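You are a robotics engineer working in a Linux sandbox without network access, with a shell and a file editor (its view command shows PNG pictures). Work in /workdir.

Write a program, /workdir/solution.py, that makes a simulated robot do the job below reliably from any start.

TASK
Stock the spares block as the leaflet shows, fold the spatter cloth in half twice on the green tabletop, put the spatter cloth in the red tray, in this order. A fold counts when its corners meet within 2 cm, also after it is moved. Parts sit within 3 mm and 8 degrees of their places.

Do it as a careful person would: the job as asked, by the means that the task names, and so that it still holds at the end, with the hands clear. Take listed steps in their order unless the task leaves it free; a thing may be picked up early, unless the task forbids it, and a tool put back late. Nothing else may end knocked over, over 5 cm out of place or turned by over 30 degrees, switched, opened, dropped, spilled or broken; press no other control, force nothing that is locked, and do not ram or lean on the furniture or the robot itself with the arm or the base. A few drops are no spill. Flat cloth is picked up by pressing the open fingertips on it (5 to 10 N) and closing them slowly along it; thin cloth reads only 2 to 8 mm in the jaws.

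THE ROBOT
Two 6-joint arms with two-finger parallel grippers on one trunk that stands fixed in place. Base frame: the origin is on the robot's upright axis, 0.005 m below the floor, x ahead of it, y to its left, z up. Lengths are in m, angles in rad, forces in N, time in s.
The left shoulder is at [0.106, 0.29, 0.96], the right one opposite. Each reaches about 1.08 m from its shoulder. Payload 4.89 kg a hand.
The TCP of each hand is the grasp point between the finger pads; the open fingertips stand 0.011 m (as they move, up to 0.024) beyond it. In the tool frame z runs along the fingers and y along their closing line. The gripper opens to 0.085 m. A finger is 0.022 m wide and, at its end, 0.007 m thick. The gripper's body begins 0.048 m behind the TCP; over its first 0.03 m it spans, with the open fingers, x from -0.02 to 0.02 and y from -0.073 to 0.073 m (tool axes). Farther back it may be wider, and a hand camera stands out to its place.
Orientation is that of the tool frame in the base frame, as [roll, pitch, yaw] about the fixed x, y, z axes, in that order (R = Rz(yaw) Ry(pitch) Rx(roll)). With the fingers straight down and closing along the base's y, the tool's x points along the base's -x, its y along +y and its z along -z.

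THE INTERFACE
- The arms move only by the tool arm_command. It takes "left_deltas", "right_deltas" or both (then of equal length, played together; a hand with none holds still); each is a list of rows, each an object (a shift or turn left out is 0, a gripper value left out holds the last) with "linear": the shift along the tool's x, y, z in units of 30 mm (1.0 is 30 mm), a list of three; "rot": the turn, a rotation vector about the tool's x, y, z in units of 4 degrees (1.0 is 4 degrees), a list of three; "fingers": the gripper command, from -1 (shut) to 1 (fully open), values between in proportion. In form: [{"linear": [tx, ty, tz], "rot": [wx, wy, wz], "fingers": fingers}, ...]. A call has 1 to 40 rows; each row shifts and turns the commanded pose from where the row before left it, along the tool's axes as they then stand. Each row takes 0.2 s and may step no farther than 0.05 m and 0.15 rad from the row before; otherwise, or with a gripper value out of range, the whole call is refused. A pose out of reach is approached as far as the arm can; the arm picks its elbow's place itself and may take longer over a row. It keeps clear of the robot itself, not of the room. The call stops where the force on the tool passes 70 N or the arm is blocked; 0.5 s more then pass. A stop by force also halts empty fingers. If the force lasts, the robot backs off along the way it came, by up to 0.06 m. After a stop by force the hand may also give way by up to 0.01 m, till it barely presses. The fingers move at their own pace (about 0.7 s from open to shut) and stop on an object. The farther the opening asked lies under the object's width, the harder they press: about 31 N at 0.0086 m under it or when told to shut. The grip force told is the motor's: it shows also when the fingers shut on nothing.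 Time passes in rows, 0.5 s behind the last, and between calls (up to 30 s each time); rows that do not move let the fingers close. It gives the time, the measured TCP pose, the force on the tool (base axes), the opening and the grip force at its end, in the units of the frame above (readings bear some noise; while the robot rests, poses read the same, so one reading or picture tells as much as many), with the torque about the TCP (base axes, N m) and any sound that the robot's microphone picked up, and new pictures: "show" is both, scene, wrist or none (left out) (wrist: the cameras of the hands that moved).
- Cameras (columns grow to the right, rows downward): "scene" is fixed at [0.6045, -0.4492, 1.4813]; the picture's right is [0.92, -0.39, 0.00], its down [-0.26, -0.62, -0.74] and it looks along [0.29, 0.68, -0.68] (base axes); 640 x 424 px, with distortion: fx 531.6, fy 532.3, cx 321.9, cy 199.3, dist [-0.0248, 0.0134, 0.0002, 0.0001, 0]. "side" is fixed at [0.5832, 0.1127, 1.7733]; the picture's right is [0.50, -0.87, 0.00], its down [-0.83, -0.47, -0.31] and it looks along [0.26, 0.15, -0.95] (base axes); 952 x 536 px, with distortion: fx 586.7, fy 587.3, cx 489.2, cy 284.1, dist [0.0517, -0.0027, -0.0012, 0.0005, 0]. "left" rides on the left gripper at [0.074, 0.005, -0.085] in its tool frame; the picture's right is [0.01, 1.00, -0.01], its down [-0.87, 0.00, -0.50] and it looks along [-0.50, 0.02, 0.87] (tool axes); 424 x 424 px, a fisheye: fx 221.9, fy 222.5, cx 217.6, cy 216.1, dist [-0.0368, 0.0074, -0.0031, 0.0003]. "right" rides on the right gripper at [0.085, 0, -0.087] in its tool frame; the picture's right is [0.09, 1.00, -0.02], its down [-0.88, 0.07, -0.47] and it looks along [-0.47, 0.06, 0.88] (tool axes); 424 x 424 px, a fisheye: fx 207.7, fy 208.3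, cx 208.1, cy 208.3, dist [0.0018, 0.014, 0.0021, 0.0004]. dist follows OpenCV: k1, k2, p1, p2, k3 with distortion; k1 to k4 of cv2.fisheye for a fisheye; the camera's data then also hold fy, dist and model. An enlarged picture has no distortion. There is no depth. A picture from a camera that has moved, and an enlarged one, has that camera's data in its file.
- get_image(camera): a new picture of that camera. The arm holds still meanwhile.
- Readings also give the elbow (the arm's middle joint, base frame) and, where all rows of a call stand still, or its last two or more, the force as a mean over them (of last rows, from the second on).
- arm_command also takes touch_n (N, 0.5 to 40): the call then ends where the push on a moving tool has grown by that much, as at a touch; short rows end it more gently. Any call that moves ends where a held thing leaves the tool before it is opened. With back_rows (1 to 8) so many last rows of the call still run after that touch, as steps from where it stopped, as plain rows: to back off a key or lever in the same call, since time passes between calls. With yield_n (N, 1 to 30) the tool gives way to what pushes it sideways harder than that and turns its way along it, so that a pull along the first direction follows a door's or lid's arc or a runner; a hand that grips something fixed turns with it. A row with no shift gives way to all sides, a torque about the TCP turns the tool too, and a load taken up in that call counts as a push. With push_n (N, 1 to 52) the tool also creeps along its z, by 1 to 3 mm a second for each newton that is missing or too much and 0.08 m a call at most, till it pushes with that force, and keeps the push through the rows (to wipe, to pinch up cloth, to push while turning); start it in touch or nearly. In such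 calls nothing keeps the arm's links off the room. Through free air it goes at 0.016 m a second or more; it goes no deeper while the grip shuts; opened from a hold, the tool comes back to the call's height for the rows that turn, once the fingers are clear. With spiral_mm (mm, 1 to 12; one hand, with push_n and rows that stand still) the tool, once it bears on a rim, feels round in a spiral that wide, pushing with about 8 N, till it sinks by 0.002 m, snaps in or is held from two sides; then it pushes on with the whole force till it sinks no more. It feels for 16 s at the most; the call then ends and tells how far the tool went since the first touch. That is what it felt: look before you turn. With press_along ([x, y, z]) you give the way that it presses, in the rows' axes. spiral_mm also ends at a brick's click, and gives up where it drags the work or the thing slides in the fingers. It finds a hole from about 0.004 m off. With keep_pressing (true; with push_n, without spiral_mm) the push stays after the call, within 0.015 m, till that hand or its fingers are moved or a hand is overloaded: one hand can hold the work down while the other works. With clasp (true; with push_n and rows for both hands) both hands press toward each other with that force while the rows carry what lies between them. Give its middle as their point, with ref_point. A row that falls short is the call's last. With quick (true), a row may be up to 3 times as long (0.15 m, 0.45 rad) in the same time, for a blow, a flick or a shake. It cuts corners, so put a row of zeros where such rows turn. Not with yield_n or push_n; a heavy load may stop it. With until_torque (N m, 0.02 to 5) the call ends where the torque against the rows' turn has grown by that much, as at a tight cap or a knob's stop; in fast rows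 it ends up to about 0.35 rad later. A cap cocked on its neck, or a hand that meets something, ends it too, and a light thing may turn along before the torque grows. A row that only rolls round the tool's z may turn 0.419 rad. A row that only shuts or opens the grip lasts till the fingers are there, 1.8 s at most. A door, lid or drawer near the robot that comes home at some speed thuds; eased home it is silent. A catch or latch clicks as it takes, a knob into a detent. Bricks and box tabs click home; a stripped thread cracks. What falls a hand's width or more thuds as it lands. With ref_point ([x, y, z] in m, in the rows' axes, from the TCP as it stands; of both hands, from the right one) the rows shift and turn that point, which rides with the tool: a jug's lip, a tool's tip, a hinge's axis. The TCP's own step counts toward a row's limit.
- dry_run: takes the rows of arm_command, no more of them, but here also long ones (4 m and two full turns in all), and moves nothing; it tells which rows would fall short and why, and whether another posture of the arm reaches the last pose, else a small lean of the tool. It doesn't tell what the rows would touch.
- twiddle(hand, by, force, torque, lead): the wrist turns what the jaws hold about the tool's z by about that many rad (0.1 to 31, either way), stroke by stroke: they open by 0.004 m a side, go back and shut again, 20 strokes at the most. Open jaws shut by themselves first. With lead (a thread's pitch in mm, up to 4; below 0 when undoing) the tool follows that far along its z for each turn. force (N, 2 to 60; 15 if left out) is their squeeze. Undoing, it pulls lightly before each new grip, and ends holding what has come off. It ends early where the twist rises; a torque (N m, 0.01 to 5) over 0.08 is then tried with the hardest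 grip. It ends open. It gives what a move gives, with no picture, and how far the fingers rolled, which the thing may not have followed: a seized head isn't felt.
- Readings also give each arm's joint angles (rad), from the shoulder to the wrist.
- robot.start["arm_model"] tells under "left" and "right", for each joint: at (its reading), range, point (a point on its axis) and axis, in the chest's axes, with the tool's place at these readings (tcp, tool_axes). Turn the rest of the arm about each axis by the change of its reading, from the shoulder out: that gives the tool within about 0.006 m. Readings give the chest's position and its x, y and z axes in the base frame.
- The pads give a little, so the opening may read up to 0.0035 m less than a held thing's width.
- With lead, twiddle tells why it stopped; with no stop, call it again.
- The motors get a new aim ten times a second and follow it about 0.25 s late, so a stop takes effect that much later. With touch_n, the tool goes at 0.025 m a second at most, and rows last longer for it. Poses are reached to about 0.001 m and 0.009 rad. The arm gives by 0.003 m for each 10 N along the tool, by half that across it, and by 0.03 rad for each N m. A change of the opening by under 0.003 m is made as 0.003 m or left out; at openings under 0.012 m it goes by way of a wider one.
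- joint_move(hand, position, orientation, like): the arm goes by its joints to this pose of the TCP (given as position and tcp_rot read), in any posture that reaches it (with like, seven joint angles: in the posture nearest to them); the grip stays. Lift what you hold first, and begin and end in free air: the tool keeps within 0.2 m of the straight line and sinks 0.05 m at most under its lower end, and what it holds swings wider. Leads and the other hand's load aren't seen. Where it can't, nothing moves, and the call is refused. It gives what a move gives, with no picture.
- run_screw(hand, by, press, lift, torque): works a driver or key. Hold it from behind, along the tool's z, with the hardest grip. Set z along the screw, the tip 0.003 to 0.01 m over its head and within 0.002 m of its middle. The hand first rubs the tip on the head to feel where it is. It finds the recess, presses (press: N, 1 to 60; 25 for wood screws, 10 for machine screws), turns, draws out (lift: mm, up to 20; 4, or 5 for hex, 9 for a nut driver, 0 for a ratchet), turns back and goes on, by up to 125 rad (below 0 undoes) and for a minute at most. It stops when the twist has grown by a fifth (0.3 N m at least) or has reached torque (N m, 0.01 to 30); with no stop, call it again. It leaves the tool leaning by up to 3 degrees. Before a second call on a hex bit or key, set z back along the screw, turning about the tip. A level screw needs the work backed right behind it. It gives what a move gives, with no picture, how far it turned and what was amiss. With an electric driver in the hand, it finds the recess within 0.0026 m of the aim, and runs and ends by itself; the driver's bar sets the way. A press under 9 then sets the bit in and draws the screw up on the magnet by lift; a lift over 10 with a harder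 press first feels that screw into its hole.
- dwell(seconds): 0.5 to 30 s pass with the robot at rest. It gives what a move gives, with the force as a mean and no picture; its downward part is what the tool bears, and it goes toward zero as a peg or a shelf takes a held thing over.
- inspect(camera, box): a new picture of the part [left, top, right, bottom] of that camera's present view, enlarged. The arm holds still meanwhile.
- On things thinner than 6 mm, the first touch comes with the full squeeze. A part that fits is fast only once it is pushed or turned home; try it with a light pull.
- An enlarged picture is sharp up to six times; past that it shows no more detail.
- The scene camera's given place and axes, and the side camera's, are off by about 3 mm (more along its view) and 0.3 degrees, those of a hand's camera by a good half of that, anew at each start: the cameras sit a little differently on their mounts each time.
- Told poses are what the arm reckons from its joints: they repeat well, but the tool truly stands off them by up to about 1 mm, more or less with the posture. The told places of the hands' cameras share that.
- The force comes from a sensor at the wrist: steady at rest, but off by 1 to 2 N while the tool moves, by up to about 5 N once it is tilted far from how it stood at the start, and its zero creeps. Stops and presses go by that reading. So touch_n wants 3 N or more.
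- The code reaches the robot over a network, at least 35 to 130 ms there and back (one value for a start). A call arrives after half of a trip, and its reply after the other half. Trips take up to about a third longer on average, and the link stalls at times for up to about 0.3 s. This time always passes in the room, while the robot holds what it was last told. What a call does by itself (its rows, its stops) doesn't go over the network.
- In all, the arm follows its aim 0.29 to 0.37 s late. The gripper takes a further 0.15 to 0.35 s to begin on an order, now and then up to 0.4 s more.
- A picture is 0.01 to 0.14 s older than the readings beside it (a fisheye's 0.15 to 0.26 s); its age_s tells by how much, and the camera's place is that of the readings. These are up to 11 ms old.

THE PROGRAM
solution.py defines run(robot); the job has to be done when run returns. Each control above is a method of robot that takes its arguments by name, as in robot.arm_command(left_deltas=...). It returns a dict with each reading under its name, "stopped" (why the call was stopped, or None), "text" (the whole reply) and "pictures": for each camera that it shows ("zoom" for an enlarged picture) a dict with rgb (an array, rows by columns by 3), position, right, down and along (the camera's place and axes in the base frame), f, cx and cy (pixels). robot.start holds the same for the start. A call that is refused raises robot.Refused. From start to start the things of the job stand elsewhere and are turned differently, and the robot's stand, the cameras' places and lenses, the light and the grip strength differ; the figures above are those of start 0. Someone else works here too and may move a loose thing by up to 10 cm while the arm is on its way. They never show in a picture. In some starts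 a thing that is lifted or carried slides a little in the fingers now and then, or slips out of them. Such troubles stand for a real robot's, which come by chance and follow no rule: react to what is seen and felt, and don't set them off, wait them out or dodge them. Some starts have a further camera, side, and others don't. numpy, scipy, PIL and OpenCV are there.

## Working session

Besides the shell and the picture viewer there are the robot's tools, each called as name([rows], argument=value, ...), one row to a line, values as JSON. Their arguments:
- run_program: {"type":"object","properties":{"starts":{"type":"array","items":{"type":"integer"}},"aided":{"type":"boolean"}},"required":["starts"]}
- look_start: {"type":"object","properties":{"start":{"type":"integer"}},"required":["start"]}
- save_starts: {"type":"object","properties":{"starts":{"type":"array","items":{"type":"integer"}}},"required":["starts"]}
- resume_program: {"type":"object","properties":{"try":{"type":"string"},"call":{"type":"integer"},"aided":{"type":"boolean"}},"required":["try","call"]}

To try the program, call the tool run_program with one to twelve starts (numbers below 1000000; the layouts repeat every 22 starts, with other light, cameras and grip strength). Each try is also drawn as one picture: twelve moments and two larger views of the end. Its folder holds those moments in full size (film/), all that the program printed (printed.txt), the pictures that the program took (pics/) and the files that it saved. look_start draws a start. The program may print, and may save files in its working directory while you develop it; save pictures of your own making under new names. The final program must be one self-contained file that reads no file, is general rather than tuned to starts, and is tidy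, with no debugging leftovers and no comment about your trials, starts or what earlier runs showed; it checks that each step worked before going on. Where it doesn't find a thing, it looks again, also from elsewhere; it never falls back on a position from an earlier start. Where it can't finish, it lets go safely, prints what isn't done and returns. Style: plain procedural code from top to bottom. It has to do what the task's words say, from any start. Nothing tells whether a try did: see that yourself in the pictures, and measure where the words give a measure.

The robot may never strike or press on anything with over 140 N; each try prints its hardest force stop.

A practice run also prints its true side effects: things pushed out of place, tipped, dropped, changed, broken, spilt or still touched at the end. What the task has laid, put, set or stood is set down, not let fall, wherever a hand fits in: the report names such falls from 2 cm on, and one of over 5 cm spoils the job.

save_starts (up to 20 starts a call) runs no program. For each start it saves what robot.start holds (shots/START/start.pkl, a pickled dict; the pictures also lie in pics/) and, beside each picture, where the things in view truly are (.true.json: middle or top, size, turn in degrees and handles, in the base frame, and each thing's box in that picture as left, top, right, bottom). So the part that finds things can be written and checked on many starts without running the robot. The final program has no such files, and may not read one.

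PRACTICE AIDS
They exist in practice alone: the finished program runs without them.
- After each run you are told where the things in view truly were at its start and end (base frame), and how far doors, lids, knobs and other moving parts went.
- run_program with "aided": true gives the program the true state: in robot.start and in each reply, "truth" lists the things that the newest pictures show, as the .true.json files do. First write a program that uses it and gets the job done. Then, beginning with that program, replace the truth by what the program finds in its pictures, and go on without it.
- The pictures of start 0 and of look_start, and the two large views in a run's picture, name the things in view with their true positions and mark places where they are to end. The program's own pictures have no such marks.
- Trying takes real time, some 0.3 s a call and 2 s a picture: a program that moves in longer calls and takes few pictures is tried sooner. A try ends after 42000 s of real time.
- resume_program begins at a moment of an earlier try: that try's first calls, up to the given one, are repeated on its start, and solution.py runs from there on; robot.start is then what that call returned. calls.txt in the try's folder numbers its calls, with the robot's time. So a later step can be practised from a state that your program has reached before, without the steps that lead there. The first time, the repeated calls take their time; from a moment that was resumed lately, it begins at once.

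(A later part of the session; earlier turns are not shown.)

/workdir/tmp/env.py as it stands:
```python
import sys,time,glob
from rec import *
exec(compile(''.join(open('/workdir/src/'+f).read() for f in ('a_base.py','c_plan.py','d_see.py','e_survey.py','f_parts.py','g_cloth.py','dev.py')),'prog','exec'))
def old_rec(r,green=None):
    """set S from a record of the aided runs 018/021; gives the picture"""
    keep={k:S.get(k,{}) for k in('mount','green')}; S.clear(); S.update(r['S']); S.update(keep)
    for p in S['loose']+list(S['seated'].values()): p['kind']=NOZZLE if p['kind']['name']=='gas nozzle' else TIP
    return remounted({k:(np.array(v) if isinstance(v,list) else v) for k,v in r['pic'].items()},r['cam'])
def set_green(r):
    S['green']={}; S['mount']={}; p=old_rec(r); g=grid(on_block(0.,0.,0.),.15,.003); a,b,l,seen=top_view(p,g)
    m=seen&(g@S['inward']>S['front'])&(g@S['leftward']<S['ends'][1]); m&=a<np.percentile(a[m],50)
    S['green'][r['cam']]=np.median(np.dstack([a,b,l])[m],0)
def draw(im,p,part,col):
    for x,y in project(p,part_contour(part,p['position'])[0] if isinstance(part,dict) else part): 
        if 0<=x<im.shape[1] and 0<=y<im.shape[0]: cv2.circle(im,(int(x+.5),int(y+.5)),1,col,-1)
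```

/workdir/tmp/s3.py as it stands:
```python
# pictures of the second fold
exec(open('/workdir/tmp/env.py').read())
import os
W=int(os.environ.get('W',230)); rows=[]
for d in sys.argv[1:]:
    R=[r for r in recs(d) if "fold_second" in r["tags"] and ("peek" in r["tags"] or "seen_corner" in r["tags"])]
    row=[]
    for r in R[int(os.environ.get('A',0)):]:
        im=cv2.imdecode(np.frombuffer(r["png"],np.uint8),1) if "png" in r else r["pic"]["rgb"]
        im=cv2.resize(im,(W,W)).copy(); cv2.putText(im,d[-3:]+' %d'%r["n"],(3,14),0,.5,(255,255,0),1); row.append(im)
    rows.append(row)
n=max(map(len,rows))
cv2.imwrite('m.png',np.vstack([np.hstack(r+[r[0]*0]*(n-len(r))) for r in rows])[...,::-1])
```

run_program(starts=[139,140,143,145,148,133,134,137,144,147], aided=true)

```text
start 139: the program ran to its end; ended at 552 s after 258 calls; force stops 0; side effects: none; picture: runs/069_start139/film.png
truly, at the start (base frame, m): spares block middle [0.723, 0.508, 0.772], turned -87.0 degrees; gas nozzle middle [0.632, 0.472, 0.774], turned 72.0 degrees; contact tip middle [0.682, 0.379, 0.754], turned 106.0 degrees; gas nozzle middle [0.634, 0.42, 0.774], turned 39.0 degrees; contact tip middle [0.65, 0.33, 0.754], turned 110.0 degrees; gas nozzle middle [0.868, 0.608, 0.774], turned 110.0 degrees; contact tip middle [0.78, 0.4, 0.754], turned 86.0 degrees; gas nozzle middle [0.638, 0.276, 0.774], turned 141.0 degrees; contact tip middle [0.772, 0.326, 0.754], turned 87.0 degrees; spatter cloth middle [0.869, 0.171, 0.75], its own corners [[0.733, 0.322, 0.749], [0.711, 0.044, 0.75], [1.004, 0.037, 0.749], [1.02, 0.281, 0.749]], 97% lying open; green tabletop top [0.981, -0.21, 0.748], turned -87.0 degrees; red tray top [0.925, 0.445, 0.752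], turned -89.0 degrees; spacer sleeve middle [0.461, 0.881, 0.764], turned 12.0 degrees; flanged bronze bush middle [0.548, 0.92, 0.761], turned 50.0 degrees; jig star knob middle [0.357, 0.873, 0.76], turned -124.0 degrees
truly, at the end (base frame, m): spares block middle [0.723, 0.508, 0.772], turned -87.0 degrees; gas nozzle middle [0.741, 0.574, 0.799], turned 72.0 degrees; contact tip middle [0.701, 0.529, 0.783], turned 106.0 degrees; gas nozzle middle [0.744, 0.531, 0.799], turned 113.0 degrees; contact tip middle [0.705, 0.443, 0.783], turned 150.0 degrees; gas nozzle middle [0.745, 0.489, 0.799], turned 142.0 degrees; contact tip middle [0.699, 0.571, 0.783], turned -167.0 degrees; gas nozzle middle [0.748, 0.446, 0.799], turned -128.0 degrees; contact tip middle [0.703, 0.486, 0.783], turned 87.0 degrees; spatter cloth middle [0.915, 0.454, 0.756], its own corners [[0.858, 0.523, 0.754], [0.852, 0.515, 0.755], [0.854, 0.513, 0.757], [0.856, 0.517, 0.753]], 26% lying open; green tabletop top [0.981, -0.21, 0.748], turned -87.0 degrees; red tray top [0.925, 0.445, 0.752], turned -89.0 degrees

start 140: the program ran to its end; ended at 576 s after 266 calls; force stops 0; side effects: none; picture: runs/069_start140/film.png
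truly, at the start (base frame, m): spares block middle [0.844, 0.505, 0.758], turned -82.0 degrees; gas nozzle middle [0.745, 0.622, 0.761], turned -8.0 degrees; contact tip middle [0.782, 0.378, 0.741], turned 59.0 degrees; gas nozzle middle [0.771, 0.454, 0.761], turned 175.0 degrees; contact tip middle [0.777, 0.311, 0.741], turned 82.0 degrees; gas nozzle middle [0.722, 0.287, 0.761], turned -32.0 degrees; contact tip middle [0.865, 0.361, 0.741], turned 82.0 degrees; gas nozzle middle [0.828, 0.614, 0.761], turned -80.0 degrees; contact tip middle [0.839, 0.307, 0.741], turned 85.0 degrees; spatter cloth middle [0.947, 0.153, 0.737], its own corners [[0.805, 0.298, 0.736], [0.794, 0.02, 0.737], [1.088, 0.024, 0.736], [1.093, 0.269, 0.736]], 98% lying open; green tabletop top [1.049, -0.236, 0.735], turned -90.0 degrees; red tray top [1.021, 0.456, 0.739], turned -89.0 degrees; short steel tube middle [0.675, 0.719, 0.795], turned -73.0 degrees
truly, at the end (base frame, m): spares block middle [0.84, 0.503, 0.758], turned -79.0 degrees; gas nozzle middle [0.85, 0.568, 0.784], turned -21.0 degrees; contact tip middle [0.824, 0.479, 0.769], turned 81.0 degrees; gas nozzle middle [0.865, 0.486, 0.784], turned -124.0 degrees; contact tip middle [0.816, 0.519, 0.769], turned 121.0 degrees; gas nozzle middle [0.857, 0.528, 0.784], turned 65.0 degrees; contact tip middle [0.831, 0.439, 0.769], turned 122.0 degrees; gas nozzle middle [0.871, 0.447, 0.784], turned -152.0 degrees; contact tip middle [0.808, 0.559, 0.769], turned -180.0 degrees; spatter cloth middle [1.01, 0.448, 0.744], its own corners [[0.946, 0.386, 0.741], [0.946, 0.387, 0.743], [0.947, 0.39, 0.745], [0.948, 0.384, 0.74]], 26% lying open; green tabletop top [1.049, -0.236, 0.735], turned -90.0 degrees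; red tray top [1.021, 0.456, 0.739], turned -89.0 degrees

start 143: the program ran to its end; ended at 572 s after 260 calls; force stops 0; side effects: none; picture: runs/069_start143/film.png
truly, at the start (base frame, m): spares block middle [0.772, 0.426, 0.772], turned -98.0 degrees; gas nozzle middle [0.756, 0.54, 0.774], turned -140.0 degrees; contact tip middle [0.664, 0.304, 0.755], turned 97.0 degrees; gas nozzle middle [0.719, 0.472, 0.774], turned 145.0 degrees; contact tip middle [0.686, 0.268, 0.755], turned 87.0 degrees; gas nozzle middle [0.657, 0.118, 0.774], turned 159.0 degrees; contact tip middle [0.785, 0.236, 0.755], turned 93.0 degrees; gas nozzle middle [0.66, 0.378, 0.774], turned -84.0 degrees; contact tip middle [0.757, 0.307, 0.755], turned 105.0 degrees; spatter cloth middle [0.864, 0.074, 0.751], its own corners [[0.715, 0.211, 0.75], [0.719, -0.067, 0.752], [1.011, -0.048, 0.75], [1.004, 0.197, 0.75]], 97% lying open; green tabletop top [0.965, -0.3, 0.75], turned -91.0 degrees; red tray top [0.967, 0.364, 0.754], turned -105.0 degrees; blue work t-shirt middle [0.782, -0.328, 0.772], its own corners (two of the hem, then the upper outer ends) [[0.858, -0.131, 0.751], [0.78, -0.27, 0.751], [0.897, -0.363, 0.762], [0.859, -0.203, 0.765]], the middle of its top edge [0.795, -0.49, 0.79], 23% lying open
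truly, at the end (base frame, m): spares block middle [0.772, 0.426, 0.772], turned -98.0 degrees; gas nozzle middle [0.8, 0.483, 0.797], turned 174.0 degrees; contact tip middle [0.743, 0.37, 0.782], turned 120.0 degrees; gas nozzle middle [0.795, 0.443, 0.797], turned -172.0 degrees; contact tip middle [0.749, 0.41, 0.782], turned 76.0 degrees; gas nozzle middle [0.783, 0.364, 0.797], turned -112.0 degrees; contact tip middle [0.755, 0.449, 0.782], turned 160.0 degrees; gas nozzle middle [0.788, 0.403, 0.797], turned -27.0 degrees; contact tip middle [0.761, 0.489, 0.782], turned 135.0 degrees; spatter cloth middle [0.963, 0.361, 0.759], its own corners [[0.882, 0.327, 0.756], [0.882, 0.322, 0.757], [0.883, 0.323, 0.759], [0.886, 0.321, 0.755]], 25% lying open; green tabletop top [0.965, -0.3, 0.75], turned -91.0 degrees; red tray top [0.967, 0.364, 0.754], turned -105.0 degrees

start 145: the program ran to its end; ended at 561 s after 264 calls; force stops 0; side effects: none; picture: runs/069_start145/film.png
truly, at the start (base frame, m): spares block middle [0.728, 0.439, 0.768], turned -98.0 degrees; gas nozzle middle [0.624, 0.36, 0.771], turned 45.0 degrees; contact tip middle [0.666, 0.316, 0.75], turned 98.0 degrees; gas nozzle middle [0.652, 0.521, 0.771], turned 32.0 degrees; contact tip middle [0.655, 0.278, 0.75], turned 80.0 degrees; gas nozzle middle [0.645, 0.394, 0.771], turned -112.0 degrees; contact tip middle [0.731, 0.322, 0.75], turned 87.0 degrees; gas nozzle middle [0.612, 0.214, 0.771], turned 41.0 degrees; contact tip middle [0.825, 0.28, 0.75], turned 57.0 degrees; spatter cloth middle [0.8, 0.077, 0.746], its own corners [[0.654, 0.216, 0.745], [0.654, -0.062, 0.746], [0.947, -0.047, 0.745], [0.943, 0.196, 0.745]], 96% lying open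; green tabletop top [0.927, -0.293, 0.744], turned -90.0 degrees; red tray top [0.947, 0.424, 0.748], turned -90.0 degrees; blue work t-shirt middle [0.744, -0.323, 0.767], its own corners (two of the hem, then the upper outer ends) [[0.818, -0.125, 0.745], [0.741, -0.265, 0.745], [0.859, -0.357, 0.756], [0.819, -0.197, 0.76]], the middle of its top edge [0.758, -0.485, 0.785], 23% lying open; flanged bronze bush middle [0.478, 0.825, 0.757], turned 51.0 degrees
truly, at the end (base frame, m): spares block middle [0.728, 0.439, 0.768], turned -98.0 degrees; gas nozzle middle [0.746, 0.416, 0.795], turned 97.0 degrees; contact tip middle [0.703, 0.421, 0.78], turned 75.0 degrees; gas nozzle middle [0.751, 0.458, 0.795], turned 32.0 degrees; contact tip middle [0.697, 0.378, 0.78], turned 120.0 degrees; gas nozzle middle [0.758, 0.5, 0.795], turned -69.0 degrees; contact tip middle [0.715, 0.506, 0.78], turned 132.0 degrees; gas nozzle middle [0.74, 0.372, 0.795], turned 116.0 degrees; contact tip middle [0.709, 0.464, 0.78], turned 120.0 degrees; spatter cloth middle [0.938, 0.409, 0.752], its own corners [[0.868, 0.353, 0.751], [0.866, 0.35, 0.752], [0.87, 0.352, 0.754], [0.874, 0.358, 0.749]], 26% lying open; green tabletop top [0.927, -0.293, 0.744], turned -90.0 degrees; red tray top [0.947, 0.424, 0.748], turned -90.0 degrees

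start 148: the program ran to its end; ended at 553 s after 259 calls; force stops 0; side effects: none; picture: runs/069_start148/film.png
truly, at the start (base frame, m): spares block middle [0.74, 0.445, 0.756], turned -80.0 degrees; gas nozzle middle [0.694, 0.599, 0.759], turned 132.0 degrees; contact tip middle [0.632, 0.348, 0.739], turned 108.0 degrees; gas nozzle middle [0.637, 0.388, 0.759], turned 160.0 degrees; contact tip middle [0.678, 0.291, 0.739], turned 105.0 degrees; gas nozzle middle [0.612, 0.255, 0.759], turned -161.0 degrees; contact tip middle [0.818, 0.295, 0.739], turned 73.0 degrees; gas nozzle middle [0.644, 0.514, 0.759], turned -138.0 degrees; contact tip middle [0.746, 0.287, 0.739], turned 85.0 degrees; spatter cloth middle [0.855, 0.124, 0.735], its own corners [[0.706, 0.261, 0.734], [0.711, -0.018, 0.735], [1.004, 0.003, 0.734], [0.996, 0.247, 0.734]], 97% lying open; green tabletop top [0.922, -0.259, 0.733], turned -91.0 degrees; red tray top [0.927, 0.425, 0.737], turned -87.0 degrees; blue work t-shirt middle [0.739, -0.287, 0.756], its own corners (two of the hem, then the upper outer ends) [[0.815, -0.09, 0.735], [0.737, -0.229, 0.735], [0.854, -0.322, 0.746], [0.816, -0.162, 0.749]], the middle of its top edge [0.752, -0.449, 0.774], 23% lying open; spacer sleeve middle [0.461, 0.858, 0.75], turned 49.0 degrees
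truly, at the end (base frame, m): spares block middle [0.74, 0.445, 0.756], turned -80.0 degrees; gas nozzle middle [0.763, 0.429, 0.782], turned 166.0 degrees; contact tip middle [0.709, 0.502, 0.767], turned 89.0 degrees; gas nozzle middle [0.755, 0.469, 0.782], turned -111.0 degrees; contact tip middle [0.716, 0.461, 0.767], turned 75.0 degrees; gas nozzle middle [0.749, 0.51, 0.782], turned -68.0 degrees; contact tip middle [0.73, 0.381, 0.767], turned 136.0 degrees; gas nozzle middle [0.771, 0.389, 0.782], turned -143.0 degrees; contact tip middle [0.723, 0.421, 0.767], turned 75.0 degrees; spatter cloth middle [0.919, 0.413, 0.741], its own corners [[0.853, 0.351, 0.74], [0.858, 0.351, 0.741], [0.859, 0.355, 0.743], [0.857, 0.354, 0.738]], 26% lying open; green tabletop top [0.922, -0.259, 0.733], turned -91.0 degrees; red tray top [0.928, 0.426, 0.737], turned -87.0 degrees

start 133: the program ran to its end; ended at 559 s after 261 calls; force stops 0; side effects: none; picture: runs/069_start133/film.png
truly, at the start (base frame, m): spares block middle [0.92, 0.102, 0.768], turned 63.0 degrees; gas nozzle middle [0.85, -0.041, 0.771], turned -51.0 degrees; contact tip middle [0.79, -0.091, 0.75], turned 45.0 degrees; gas nozzle middle [0.801, -0.019, 0.771], turned 28.0 degrees; contact tip middle [0.754, -0.118, 0.75], turned 52.0 degrees; gas nozzle middle [0.665, -0.146, 0.771], turned -169.0 degrees; contact tip middle [0.852, -0.124, 0.75], turned 57.0 degrees; gas nozzle middle [0.918, -0.035, 0.771], turned 39.0 degrees; contact tip middle [0.832, -0.169, 0.75], turned 55.0 degrees; spatter cloth middle [0.768, -0.36, 0.746], its own corners [[0.753, -0.158, 0.745], [0.565, -0.365, 0.746], [0.793, -0.55, 0.745], [0.955, -0.365, 0.745]], 97%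 lying open; green tabletop top [0.611, -0.715, 0.744], turned -129.0 degrees; red tray top [1.023, -0.207, 0.748], turned -134.0 degrees; black paint tin middle [0.797, 0.347, 0.805], turned 136.0 degrees; blue work t-shirt middle [0.449, -0.623, 0.767], its own corners (two of the hem, then the upper outer ends) [[0.631, -0.516, 0.745], [0.484, -0.577, 0.745], [0.518, -0.722, 0.756], [0.587, -0.572, 0.76]], the middle of its top edge [0.359, -0.759, 0.785], 23% lying open
truly, at the end (base frame, m): spares block middle [0.92, 0.102, 0.768], turned 63.0 degrees; gas nozzle middle [0.93, 0.169, 0.795], turned 21.0 degrees; contact tip middle [0.968, 0.15, 0.779], turned 135.0 degrees; gas nozzle middle [0.891, 0.093, 0.795], turned 87.0 degrees; contact tip middle [0.929, 0.073, 0.779], turned 90.0 degrees; gas nozzle middle [0.872, 0.055, 0.795], turned -95.0 degrees; contact tip middle [0.949, 0.111, 0.779], turned 135.0 degrees; gas nozzle middle [0.91, 0.131, 0.795], turned 127.0 degrees; contact tip middle [0.909, 0.036, 0.779], turned 60.0 degrees; spatter cloth middle [1.012, -0.204, 0.752], its own corners [[0.919, -0.21, 0.752], [0.923, -0.209, 0.751], [0.928, -0.209, 0.749], [0.924, -0.209, 0.754]], 26% lying open; green tabletop top [0.611, -0.715, 0.744], turned -129.0 degrees; red tray top [1.023, -0.207, 0.748], turned -134.0 degrees; blue work t-shirt middle [0.449, -0.623, 0.767], its own corners (two of the hem, then the upper outer ends) [[0.631, -0.516, 0.745], [0.484, -0.577, 0.745], [0.518, -0.722, 0.756], [0.587, -0.572, 0.76]], the middle of its top edge [0.359, -0.759, 0.785], 23% lying open

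start 134: the program ran to its end; ended at 565 s after 261 calls; force stops 0; side effects: none; picture: runs/069_start134/film.png
truly, at the start (base frame, m): spares block middle [0.831, -0.123, 0.756], turned -128.0 degrees; gas nozzle middle [0.589, -0.283, 0.759], turned -60.0 degrees; contact tip middle [0.715, -0.18, 0.739], turned 61.0 degrees; gas nozzle middle [0.776, -0.064, 0.759], turned -110.0 degrees; contact tip middle [0.688, -0.205, 0.739], turned 43.0 degrees; gas nozzle middle [0.828, -0.01, 0.759], turned 2.0 degrees; contact tip middle [0.762, -0.225, 0.739], turned 40.0 degrees; gas nozzle middle [0.734, -0.132, 0.759], turned 159.0 degrees; contact tip middle [0.752, -0.295, 0.739], turned 43.0 degrees; spatter cloth middle [0.696, -0.425, 0.735], its own corners [[0.673, -0.226, 0.734], [0.494, -0.437, 0.736], [0.729, -0.614, 0.734], [0.883, -0.421, 0.734]], 97% lying open; green tabletop top [0.562, -0.831, 0.734], turned -128.0 degrees; red tray top [0.971, -0.263, 0.738], turned -135.0 degrees; short steel tube middle [0.713, 0.196, 0.794], turned -109.0 degrees; water bottle middle [0.911, 0.138, 0.869], turned 82.0 degrees
truly, at the end (base frame, m): spares block middle [0.831, -0.123, 0.756], turned -128.0 degrees; gas nozzle middle [0.809, -0.184, 0.782], turned -16.0 degrees; contact tip middle [0.827, -0.094, 0.767], turned 45.0 degrees; gas nozzle middle [0.833, -0.152, 0.782], turned -50.0 degrees; contact tip middle [0.776, -0.159, 0.767], turned 45.0 degrees; gas nozzle middle [0.86, -0.12, 0.782], turned 76.0 degrees; contact tip middle [0.852, -0.062, 0.767], turned 30.0 degrees; gas nozzle middle [0.885, -0.087, 0.782], turned -141.0 degrees; contact tip middle [0.802, -0.127, 0.767], turned 45.0 degrees;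 spatter cloth middle [0.954, -0.258, 0.741], its own corners [[0.867, -0.267, 0.741], [0.866, -0.263, 0.741], [0.87, -0.267, 0.738], [0.876, -0.264, 0.744]], 25% lying open; green tabletop top [0.562, -0.831, 0.734], turned -128.0 degrees; red tray top [0.971, -0.263, 0.738], turned -135.0 degrees; round frame foot middle [0.667, 0.486, 0.753], turned 18.0 degrees

start 137: the program ran to its end; ended at 540 s after 259 calls; force stops 0; side effects: none; picture: runs/069_start137/film.png
truly, at the start (base frame, m): spares block middle [0.815, -0.185, 0.763], turned -122.0 degrees; gas nozzle middle [0.789, -0.11, 0.765], turned 91.0 degrees; contact tip middle [0.711, -0.198, 0.746], turned 51.0 degrees; gas nozzle middle [0.618, -0.265, 0.765], turned -103.0 degrees; contact tip middle [0.67, -0.249, 0.746], turned 45.0 degrees; gas nozzle middle [0.732, -0.149, 0.765], turned 32.0 degrees; contact tip middle [0.738, -0.267, 0.746], turned 60.0 degrees; gas nozzle middle [0.584, -0.312, 0.765], turned -107.0 degrees; contact tip middle [0.737, -0.34, 0.746], turned 65.0 degrees; spatter cloth middle [0.688, -0.517, 0.742], its own corners [[0.649, -0.318, 0.741], [0.488, -0.546, 0.742], [0.736, -0.702, 0.741], [0.875, -0.5, 0.741]], 97% lying open; green tabletop top [0.519, -0.874, 0.74], turned -131.0 degrees; red tray top [0.951, -0.359, 0.744], turned -126.0 degrees; degreaser spray bottle middle [0.82, 0.174, 0.853], turned 65.0 degrees; blue work t-shirt middle [0.36, -0.778, 0.763], its own corners (two of the hem, then the upper outer ends) [[0.545, -0.676, 0.742], [0.396, -0.732, 0.741], [0.426, -0.878, 0.753], [0.5, -0.731, 0.756]], the middle of its top edge [0.266, -0.911, 0.781], 23% lying open
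truly, at the end (base frame, m): spares block middle [0.815, -0.185, 0.763], turned -122.0 degrees; gas nozzle middle [0.864, -0.143, 0.788], turned 150.0 degrees; contact tip middle [0.787, -0.191, 0.773], turned 51.0 degrees; gas nozzle middle [0.82, -0.212, 0.788], turned -68.0 degrees; contact tip middle [0.765, -0.225, 0.773], turned 90.0 degrees; gas nozzle middle [0.843, -0.178, 0.788], turned 65.0 degrees; contact tip middle [0.83, -0.122, 0.773], turned 31.0 degrees; gas nozzle middle [0.8, -0.246, 0.788], turned -66.0 degrees; contact tip middle [0.808, -0.157, 0.773], turned 45.0 degrees; spatter cloth middle [0.944, -0.364, 0.751], its own corners [[0.865, -0.387, 0.753], [0.857, -0.387, 0.753], [0.856, -0.384, 0.751], [0.857, -0.356, 0.752]], 26% lying open; green tabletop top [0.519, -0.874, 0.74], turned -131.0 degrees; red tray top [0.951, -0.359, 0.744], turned -126.0 degrees; round frame foot middle [0.701, 0.438, 0.761], turned 10.0 degrees

start 144: the program ran to its end; ended at 619 s after 292 calls; force stops 0; side effects: none; picture: runs/069_start144/film.png
truly, at the start (base frame, m): spares block middle [0.92, -0.114, 0.759], turned -119.0 degrees; gas nozzle middle [0.983, -0.024, 0.762], turned 39.0 degrees; contact tip middle [0.779, -0.157, 0.742], turned 52.0 degrees; gas nozzle middle [0.809, -0.059, 0.762], turned -68.0 degrees; contact tip middle [0.747, -0.2, 0.742], turned 66.0 degrees; gas nozzle middle [0.852, -0.055, 0.762], turned -18.0 degrees; contact tip middle [0.834, -0.207, 0.742], turned 50.0 degrees; gas nozzle middle [0.784, -0.123, 0.762], turned -41.0 degrees; contact tip middle [0.837, -0.29, 0.742], turned 61.0 degrees; spatter cloth middle [0.736, -0.413, 0.737], its own corners [[0.731, -0.211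, 0.737], [0.533, -0.407, 0.738], [0.751, -0.604, 0.737], [0.921, -0.429, 0.737]], 96% lying open; green tabletop top [0.543, -0.772, 0.736], turned -134.0 degrees; red tray top [1.036, -0.287, 0.74], turned -134.0 degrees; blue work t-shirt middle [0.391, -0.666, 0.758], its own corners (two of the hem, then the upper outer ends) [[0.582, -0.576, 0.737], [0.429, -0.623, 0.737], [0.45, -0.771, 0.748], [0.533, -0.629, 0.752]], the middle of its top edge [0.288, -0.793, 0.777], 23% lying open
truly, at the end (base frame, m): spares block middle [0.92, -0.114, 0.759], turned -119.0 degrees; gas nozzle middle [0.907, -0.179, 0.786], turned 7.0 degrees; contact tip middle [0.891, -0.122, 0.771], turned 106.0 degrees; gas nozzle middle [0.927, -0.142, 0.786], turned -22.0 degrees; contact tip middle [0.87, -0.159, 0.771], turned 106.0 degrees; gas nozzle middle [0.969, -0.069, 0.786], turned 5.0 degrees; contact tip middle [0.932, -0.048, 0.771], turned 74.0 degrees; gas nozzle middle [0.949, -0.106, 0.786], turned -38.0 degrees; contact tip middle [0.912, -0.085, 0.771], turned 60.0 degrees; spatter cloth middle [1.022, -0.275, 0.746], its own corners [[0.942, -0.271, 0.751], [0.932, -0.297, 0.747], [0.936, -0.297, 0.745], [0.941, -0.263, 0.753]], 27% lying open; green tabletop top [0.543, -0.772, 0.736], turned -134.0 degrees; red tray top [1.036, -0.287, 0.74], turned -134.0 degrees; blue work t-shirt middle [0.391, -0.666, 0.758], its own corners (two of the hem, then the upper outer ends) [[0.582, -0.576, 0.737], [0.429, -0.623, 0.737], [0.45, -0.771, 0.748], [0.533, -0.629, 0.752]], the middle of its top edge [0.288, -0.793, 0.777], 23% lying open

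start 147: the program ran to its end; ended at 553 s after 259 calls; force stops 0; side effects: none; picture: runs/069_start147/film.png
truly, at the start (base frame, m): spares block middle [0.782, -0.24, 0.769], turned -135.0 degrees; gas nozzle middle [0.772, -0.102, 0.772], turned 69.0 degrees; contact tip middle [0.664, -0.276, 0.752], turned 39.0 degrees; gas nozzle middle [0.641, -0.229, 0.772], turned -41.0 degrees; contact tip middle [0.615, -0.279, 0.752], turned 35.0 degrees; gas nozzle middle [0.725, -0.141, 0.772], turned 77.0 degrees; contact tip middle [0.703, -0.33, 0.752], turned 47.0 degrees; gas nozzle middle [0.891, -0.177, 0.772], turned -92.0 degrees; contact tip middle [0.654, -0.357, 0.752], turned 45.0 degrees; spatter cloth middle [0.622, -0.539, 0.748], its own corners [[0.63, -0.337, 0.747], [0.42, -0.52, 0.748], [0.625, -0.731, 0.747], [0.807, -0.567, 0.747]], 97% lying open; green tabletop top [0.412, -0.887, 0.746], turned -136.0 degrees; red tray top [0.922, -0.366, 0.75], turned -130.0 degrees; round frame foot middle [0.75, 0.431, 0.765], turned -46.0 degrees; round frame foot middle [0.766, 0.388, 0.765], turned -66.0 degrees; round frame foot middle [0.793, 0.473, 0.765], turned -46.0 degrees
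truly, at the end (base frame, m): spares block middle [0.782, -0.24, 0.769], turned -135.0 degrees; gas nozzle middle [0.811, -0.24, 0.795], turned 85.0 degrees; contact tip middle [0.782, -0.211, 0.78], turned 30.0 degrees; gas nozzle middle [0.752, -0.299, 0.795], turned -12.0 degrees; contact tip middle [0.724, -0.269, 0.78], turned 13.0 degrees; gas nozzle middle [0.782, -0.269, 0.795], turned 97.0 degrees; contact tip middle [0.812, -0.182, 0.78], turned -2.0 degrees; gas nozzle middle [0.84, -0.211, 0.795], turned -81.0 degrees; contact tip middle [0.753, -0.24, 0.78], turned 121.0 degrees; spatter cloth middle [0.909, -0.365, 0.756], its own corners [[0.822, -0.38, 0.755], [0.821, -0.386, 0.755], [0.822, -0.377, 0.751], [0.825, -0.376, 0.759]], 26% lying open; green tabletop top [0.412, -0.887, 0.746], turned -136.0 degrees; red tray top [0.922, -0.366, 0.75], turned -130.0 degrees
```

```bash
cd /workdir/tmp && python r14.py ../runs/069_* && python s4.py ../runs/069_* && SK=4 MX=7 C=6 Z=.55 python r4.py ../runs/069_*
```

```text
069_start133 r F1 -8,-3 -8,-5 | 9/9 | F2 6,-3 max 14 | 13 | 10 open 0.26 
069_start134 r F1 -5,2 -7,-3 | 9/8 | F2 3,4 max 11 | 10 | 10 open 0.25 
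069_start137 r F1 0,3 2,-6 | 5/6 | F2 -14,-1 max 28 | 33 | 32 open 0.26 
069_start139 l F1 0,8 -6,2 | 8/6 | F2 -1,5 max 9 | 10 | 11 open 0.26 
069_start140 l F1 -1,3 -3,2 | 4/4 | F2 2,-2 max 7 | 9 | 8 open 0.26 
      136 281 update_block ({},(0.0012,0.0012,0.0150,0),0.3000,[0.815, 0.5634, 0.7583]) -> False
      136 281 seat_part (left,cL[769, 393, 741]s0.64,0) -> False
069_start143 l F1 2,5 -3,3 | 6/5 | F2 1,6 max 8 | 9 | 7 open 0.25 
069_start144 r F1 -4,-1 -2,-7 | 4/7 | F2 -30,-13 max 38 | 39 | 36 open 0.27 
      STOP 28 ['move_together', 'move', 'go', 'g'] stopped in row 6 (right hand): the held thing left the tool; the 
      28 48 seat_part (right,gS[983, -24, 735]s0.61,0) -> False
      73 117 take (right,gL[978, -16, 744]s0.50,[-0.3628, 0.9319, 0.0],-0.5000) -> None
      73 117 seat_part (right,gL[978, -16, 744]s0.50,3) -> False
069_start145 l F1 -8,7 -7,1 | 10/8 | F2 5,7 max 17 | 16 | 12 open 0.26 
069_start147 r F1 -5,-1 4,-8 | 7/11 | F2 0,-2 max 10 | 10 | 11 open 0.26 
069_start148 l F1 -4,7 -9,2 | 8/9 | F2 -3,3 max 9 | 9 | 8 open 0.26 
133 r b18 t-0.77/0.16 rel seen: Tf  -6,  0 Bf -11, -7 moved   5,  0 tip -23,-23 held Tn  17, 23 z13 END Tn   5,  1 Bn   2, -2
134 r b15 t-0.79/0.19 rel seen: Tf  -1,  0 Bf  -2, -8 moved   2,  0 tip -23,-22 held Tn  18, 18 z13 END Tn   6, -4 Bn  -1,-11
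137 r b16 t-0.77/0.22 rel seen: Tf  59, -6 Bf  54, -5 moved -12, 15 tip -24,-20 held Tn  14, 20 z10 END Tn  -6, -8 Bn -26, 11
139 l b16 t-0.74/0.19 rel seen: Tf   2, -3 Bf  -6, -2 moved   1,  1 tip -23,-20 held Tn  14, 24 z8 END Tn  -4,  6 Bn  -7,  4
140 l b15 t-0.39/0.17 rel seen: Tf   1,  0 Bf  -3,  0 moved  -3,  2 tip -23,-22 held Tn  10, 23 z12 END Tn   0,  0 Bn   1, -3
143 l b15 t-0.59/0.18 rel seen: Tf  -1, -6 Bf  -7, -3 moved  -1,  1 tip -22,-23 held Tn  11, 24 z9 END Tn  -2,  8 Bn  -2,  6
144 r b14 t-0.79/0.19 rel seen: Tf  60, -6 Bf  54, -8 moved  -4,  2 tip -20,-21 held Tn  15, 22 z9 END Tn -30, 11 Bn -36, 13
145 l b12 t-0.78/0.18 rel seen: Tf   0, -1 Bf  -8, -8 moved   1,  0 tip -20,-22 held Tn  15, 24 z8 END Tn   2,  6 Bn  -1,  1
147 r b18 t-0.75/0.18 rel seen: Tf   2, -6 Bf  -6, -1 moved   0,  1 tip -24,-21 held Tn  13, 20 z11 END Tn  -3,  4 Bn  -6,  3
148 l b15 t-0.78/0.18 rel seen: Tf   0,  0 Bf  -6, -4 moved   1,  0 tip -22,-21 held Tn  13, 23 z6 END Tn  -6,  4 Bn  -7, -1
```

View /workdir/tmp/m.png

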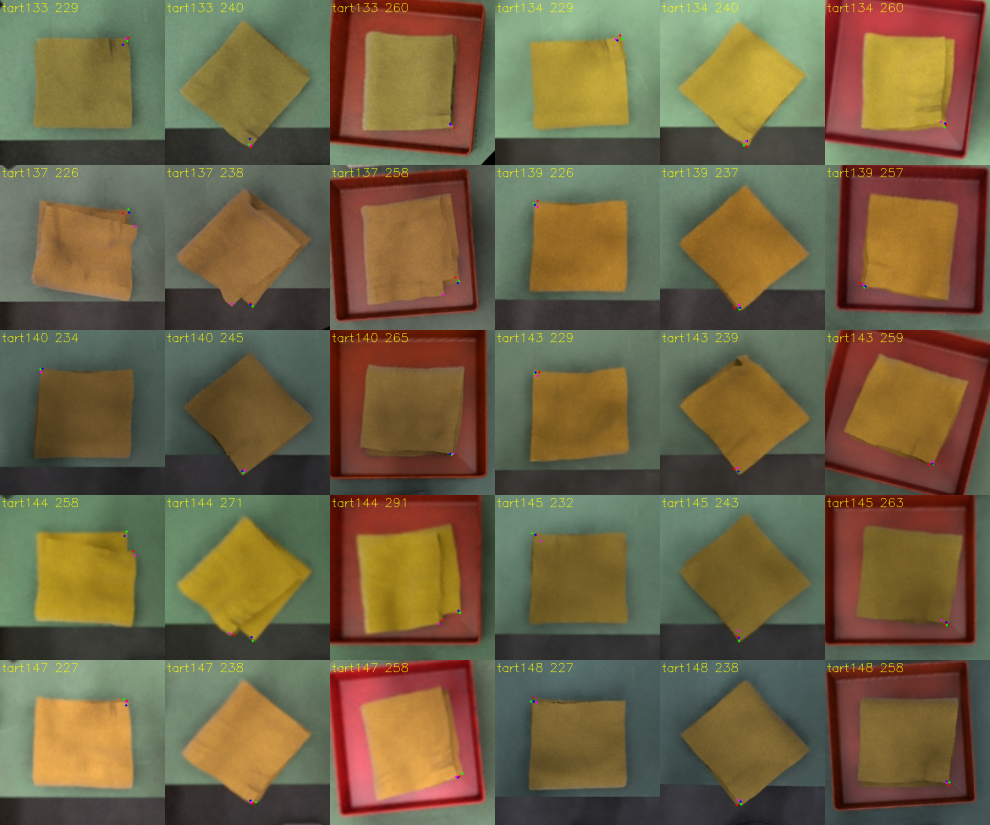

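```bash
cd /workdir/tmp && W=300 A=1 python s3.py ../runs/069_start{137,144,133}; sed -n '/^def top_view/,/^def find_tray/p' ../src/d_see.py | head -90; sed -n '/^def cloth_points/,$p' ../src/d_see.py | head -90
```

```text
def top_view(picture, points, blur=0.8):
    """Red, blue and lightness against the green tabletop at the points of a grid, and where they are seen."""
    against = tones(sample(picture, picture["rgb"], points), blur) - S["green"].get(picture["camera"], USUAL_GREEN)
    seen = ndimage.binary_erosion(sample(picture, unhidden(picture), points) > 0.99, iterations=2, border_value=1)
    return (*np.moveaxis(against, -1, 0), seen)


def ramp(value, low, high):
    return np.float32(np.clip((value - low) / (high - low), 0, 1))


def patches(mask, opening=1):
    """The connected parts of a mask without its thin bits, largest first."""
    labels, count = ndimage.label(ndimage.binary_opening(mask, iterations=opening))
    sizes = np.bincount(labels.ravel(), minlength=count + 1)[1:]
    return [labels == index + 1 for index in np.argsort(-sizes)[:6]]


def rectangle(points):
    """The corners of the least rectangle round level points."""
    corners = cv2.boxPoints(cv2.minAreaRect(np.float32(points[:, :2] * 1000))) / 1000
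    return np.column_stack([corners, np.full(4, points[0, 2])])


def depth_in(outline, point):
    """How far a point lies inside a level polygon; negative outside."""
    return cv2.pointPolygonTest(np.float32(outline[:, :2]), (float(point[0]), float(point[1])), True)


def edge_map(picture, blur):
    """The structure tensor of the colour gradient, scaled so that any clear edge has a strength near one."""
    image = cv2.GaussianBlur(tones(picture["rgb"], 0.3) * np.float32([1, 1, 0.35]), (0, 0), blur)
    gx, gy = (cv2.Sobel(image, cv2.CV_32F, *order) / 8 for order in ((1, 0), (0, 1)))
    tensor = np.dstack([(gx * gx).sum(2), (gx * gy).sum(2), (gy * gy).sum(2)])
    strength = np.sqrt(tensor[..., 0] + tensor[..., 2])
    ceiling = cv2.dilate(strength, np.ones((2 * math.ceil(1.5 * blur) + 1,) * 2)) + 3 * np.median(strength) + 0.01 / blur
    return tensor * (unhidden(picture) / ceiling ** 2)[..., None]


def edge_support(picture, edges, points, tangents):
    """For contour points (candidates by points), how well the picture has an edge along each."""
    xx, xy, yy = np.moveaxis(sample(picture, edges, points), -1, 0)
    tx, ty = np.moveaxis(project(picture, points + 0.0005 * tangents) - project(picture, points), -1, 0)
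    length = tx * tx + ty * ty + 1e-9
    crosswise = np.abs(xx * ty * ty - 2 * xy * tx * ty + yy * tx * tx) / length
    return np.sqrt(crosswise) - 0.5 * np.sqrt(np.abs(xx + yy - crosswise))


def fit_contour(picture, contour, pivot, spread, share):
    """Shift (x, y), turn and scale a contour about a pivot onto a picture's edges: that change and its support.

    The support drops where less than the given share of the contour is in view.
    """
    points, tangents, weights = contour
    shown = weights * sample(picture, unhidden(picture), points[None])[0]
    weights = shown / max(shown.sum(), share * weights.sum())
    pixel = 0.001 / np.linalg.norm(np.diff(project(picture, [pivot, pivot + 0.001 * picture["right"]]), axis=0))
    draws = np.random.default_rng(0).standard_normal((14, 260, 4))
    best, shape, maps = np.zeros(4), np.diag(np.square(spread)), {}
    for draw in draws:
        changes = best + np.vstack([draw, np.zeros(4)]) @ np.linalg.cholesky(shape + 1e-14 * np.eye(4)).T
        blur = float(np.clip(round(math.sqrt(shape[0, 0] + shape[1, 1]) / pixel / 2.5), 1, 5))
        if blur not in maps:
            maps[blur] = edge_map(picture, blur)
        turns = Rotation.from_rotvec(np.outer(changes[:, 2], UP)).as_matrix().transpose(0, 2, 1)
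        moved = pivot + (points - pivot) @ turns * (1 + changes[:, 3, None, None])
        moved[..., :2] += changes[:, None, :2]
        support = edge_support(picture, maps[blur], moved, tangents @ turns) @ weights
        elite = changes[np.argsort(-support)[:12]]
        best, shape = elite[0], 0.7 * np.cov(elite.T) + 0.1 * shape
    return best, support.max()


def circle(centre, axis, radius, count=20):
    """Points of a circle, their tangents and their outward directions."""
    a = unit(cross(axis, UP if abs(axis[2]) < 0.9 else heading(0)))
    angles = np.arange(count) * 2 * math.pi / count
    outward = np.outer(np.cos(angles), a) + np.outer(np.sin(angles), cross(axis, a))
    return centre + radius * S["scale"] * outward, np.cross(axis, outward), outward


def line(a, b, count):
    return np.linspace(a, b, 2 * count + 1)[1::2], np.tile(unit(b - a), (count, 1))


def joined(pieces):
    """One contour (points, tangents, weights) from pieces (points, tangents, weight)."""
    return (np.vstack([piece[0] for piece in pieces]), np.vstack([piece[1] for piece in pieces]),
            np.concatenate([np.full(len(piece[0]), float(piece[2])) for piece in pieces]))

def cloth_points(picture, centre, reach, pitch=0.002):
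    """The points of the table's level round a place that the cloth covers in a picture, or None."""
    points = grid(at_height(centre, S["top"] + 0.003), reach, pitch)
    measure_green(picture, centre)
    red, blue, light, seen = top_view(picture, points)
    mask = seen & (red - blue > 0.42) & (red > 0.17) & (red + blue < 0.5) & (light > -1.3)
    mask &= (points @ S["leftward"] < S["ends"][1] - 0.03) & (depth_behind_edge(points) > -0.08)
    margin = round(0.009 / pitch)
    for patch in patches(mask, margin)[:1]:
        if patch.sum() * pitch ** 2 > 0.002:
            return points[ndimage.binary_dilation(patch, iterations=margin, mask=mask)]
    return None


def cloth_shape(points, ahead):
    """The rectangle round the cloth, taken along its side nearest to a direction, and the cloth's corners in it."""
    box = rectangle(points)
    sides = box - np.roll(box, 1, 0)
    ahead = max(map(unit, sides), key=lambda side: side @ ahead)
    left = cross(UP, ahead)
    length, width, outline = abs(sides @ ahead).max(), abs(sides @ left).max(), hull(points)
    return {"centre": at_height(box.mean(0), S["top"]), "ahead": ahead, "length": length, "width": width,
            "fill": cv2.contourArea(np.float32(outline[:, :2])) / (length * width), "outline": outline, "points": points}


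def cloth_corner(points, u, v):
    """Where the two sides of the cloth meet that face in two directions."""
    close = points[np.linalg.norm(points - points[np.argmax(points @ (u + v))], axis=1) < 0.012]
    return at_height(u * (close @ u).max() + v * (close @ v).max(), S["top"])


def edge_between(left, right):
    """The middle of the cloth's edge between two corners, the direction from it away from the robot, and its length."""
    return (left + right) / 2, cross(unit(left - right), UP), np.linalg.norm(left - right)


def near_edge(shape):
    return edge_between(*(cloth_corner(shape["points"], sign * cross(UP, shape["ahead"]), -shape["ahead"]) for sign in (1, -1)))


def clutter(picture, centre):
    """The points round a place on the table that things other than the cloth cover."""
    points = grid(at_height(centre, S["top"]), 0.36, 0.004)
    red, blue, light, seen = top_view(picture, points)
    other = seen & ((blue > 0.15) | (red > 0.7)) & (depth_behind_edge(points) > 0.01)
    return np.vstack([points[ndimage.binary_opening(other, iterations=2)], obstacles(on_block(0.0, 0.0, 0.0))[:, :3]])


def hull(points):
    return points[cv2.convexHull(np.float32(points[:, :2]), returnPoints=False)[:, 0]]
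```

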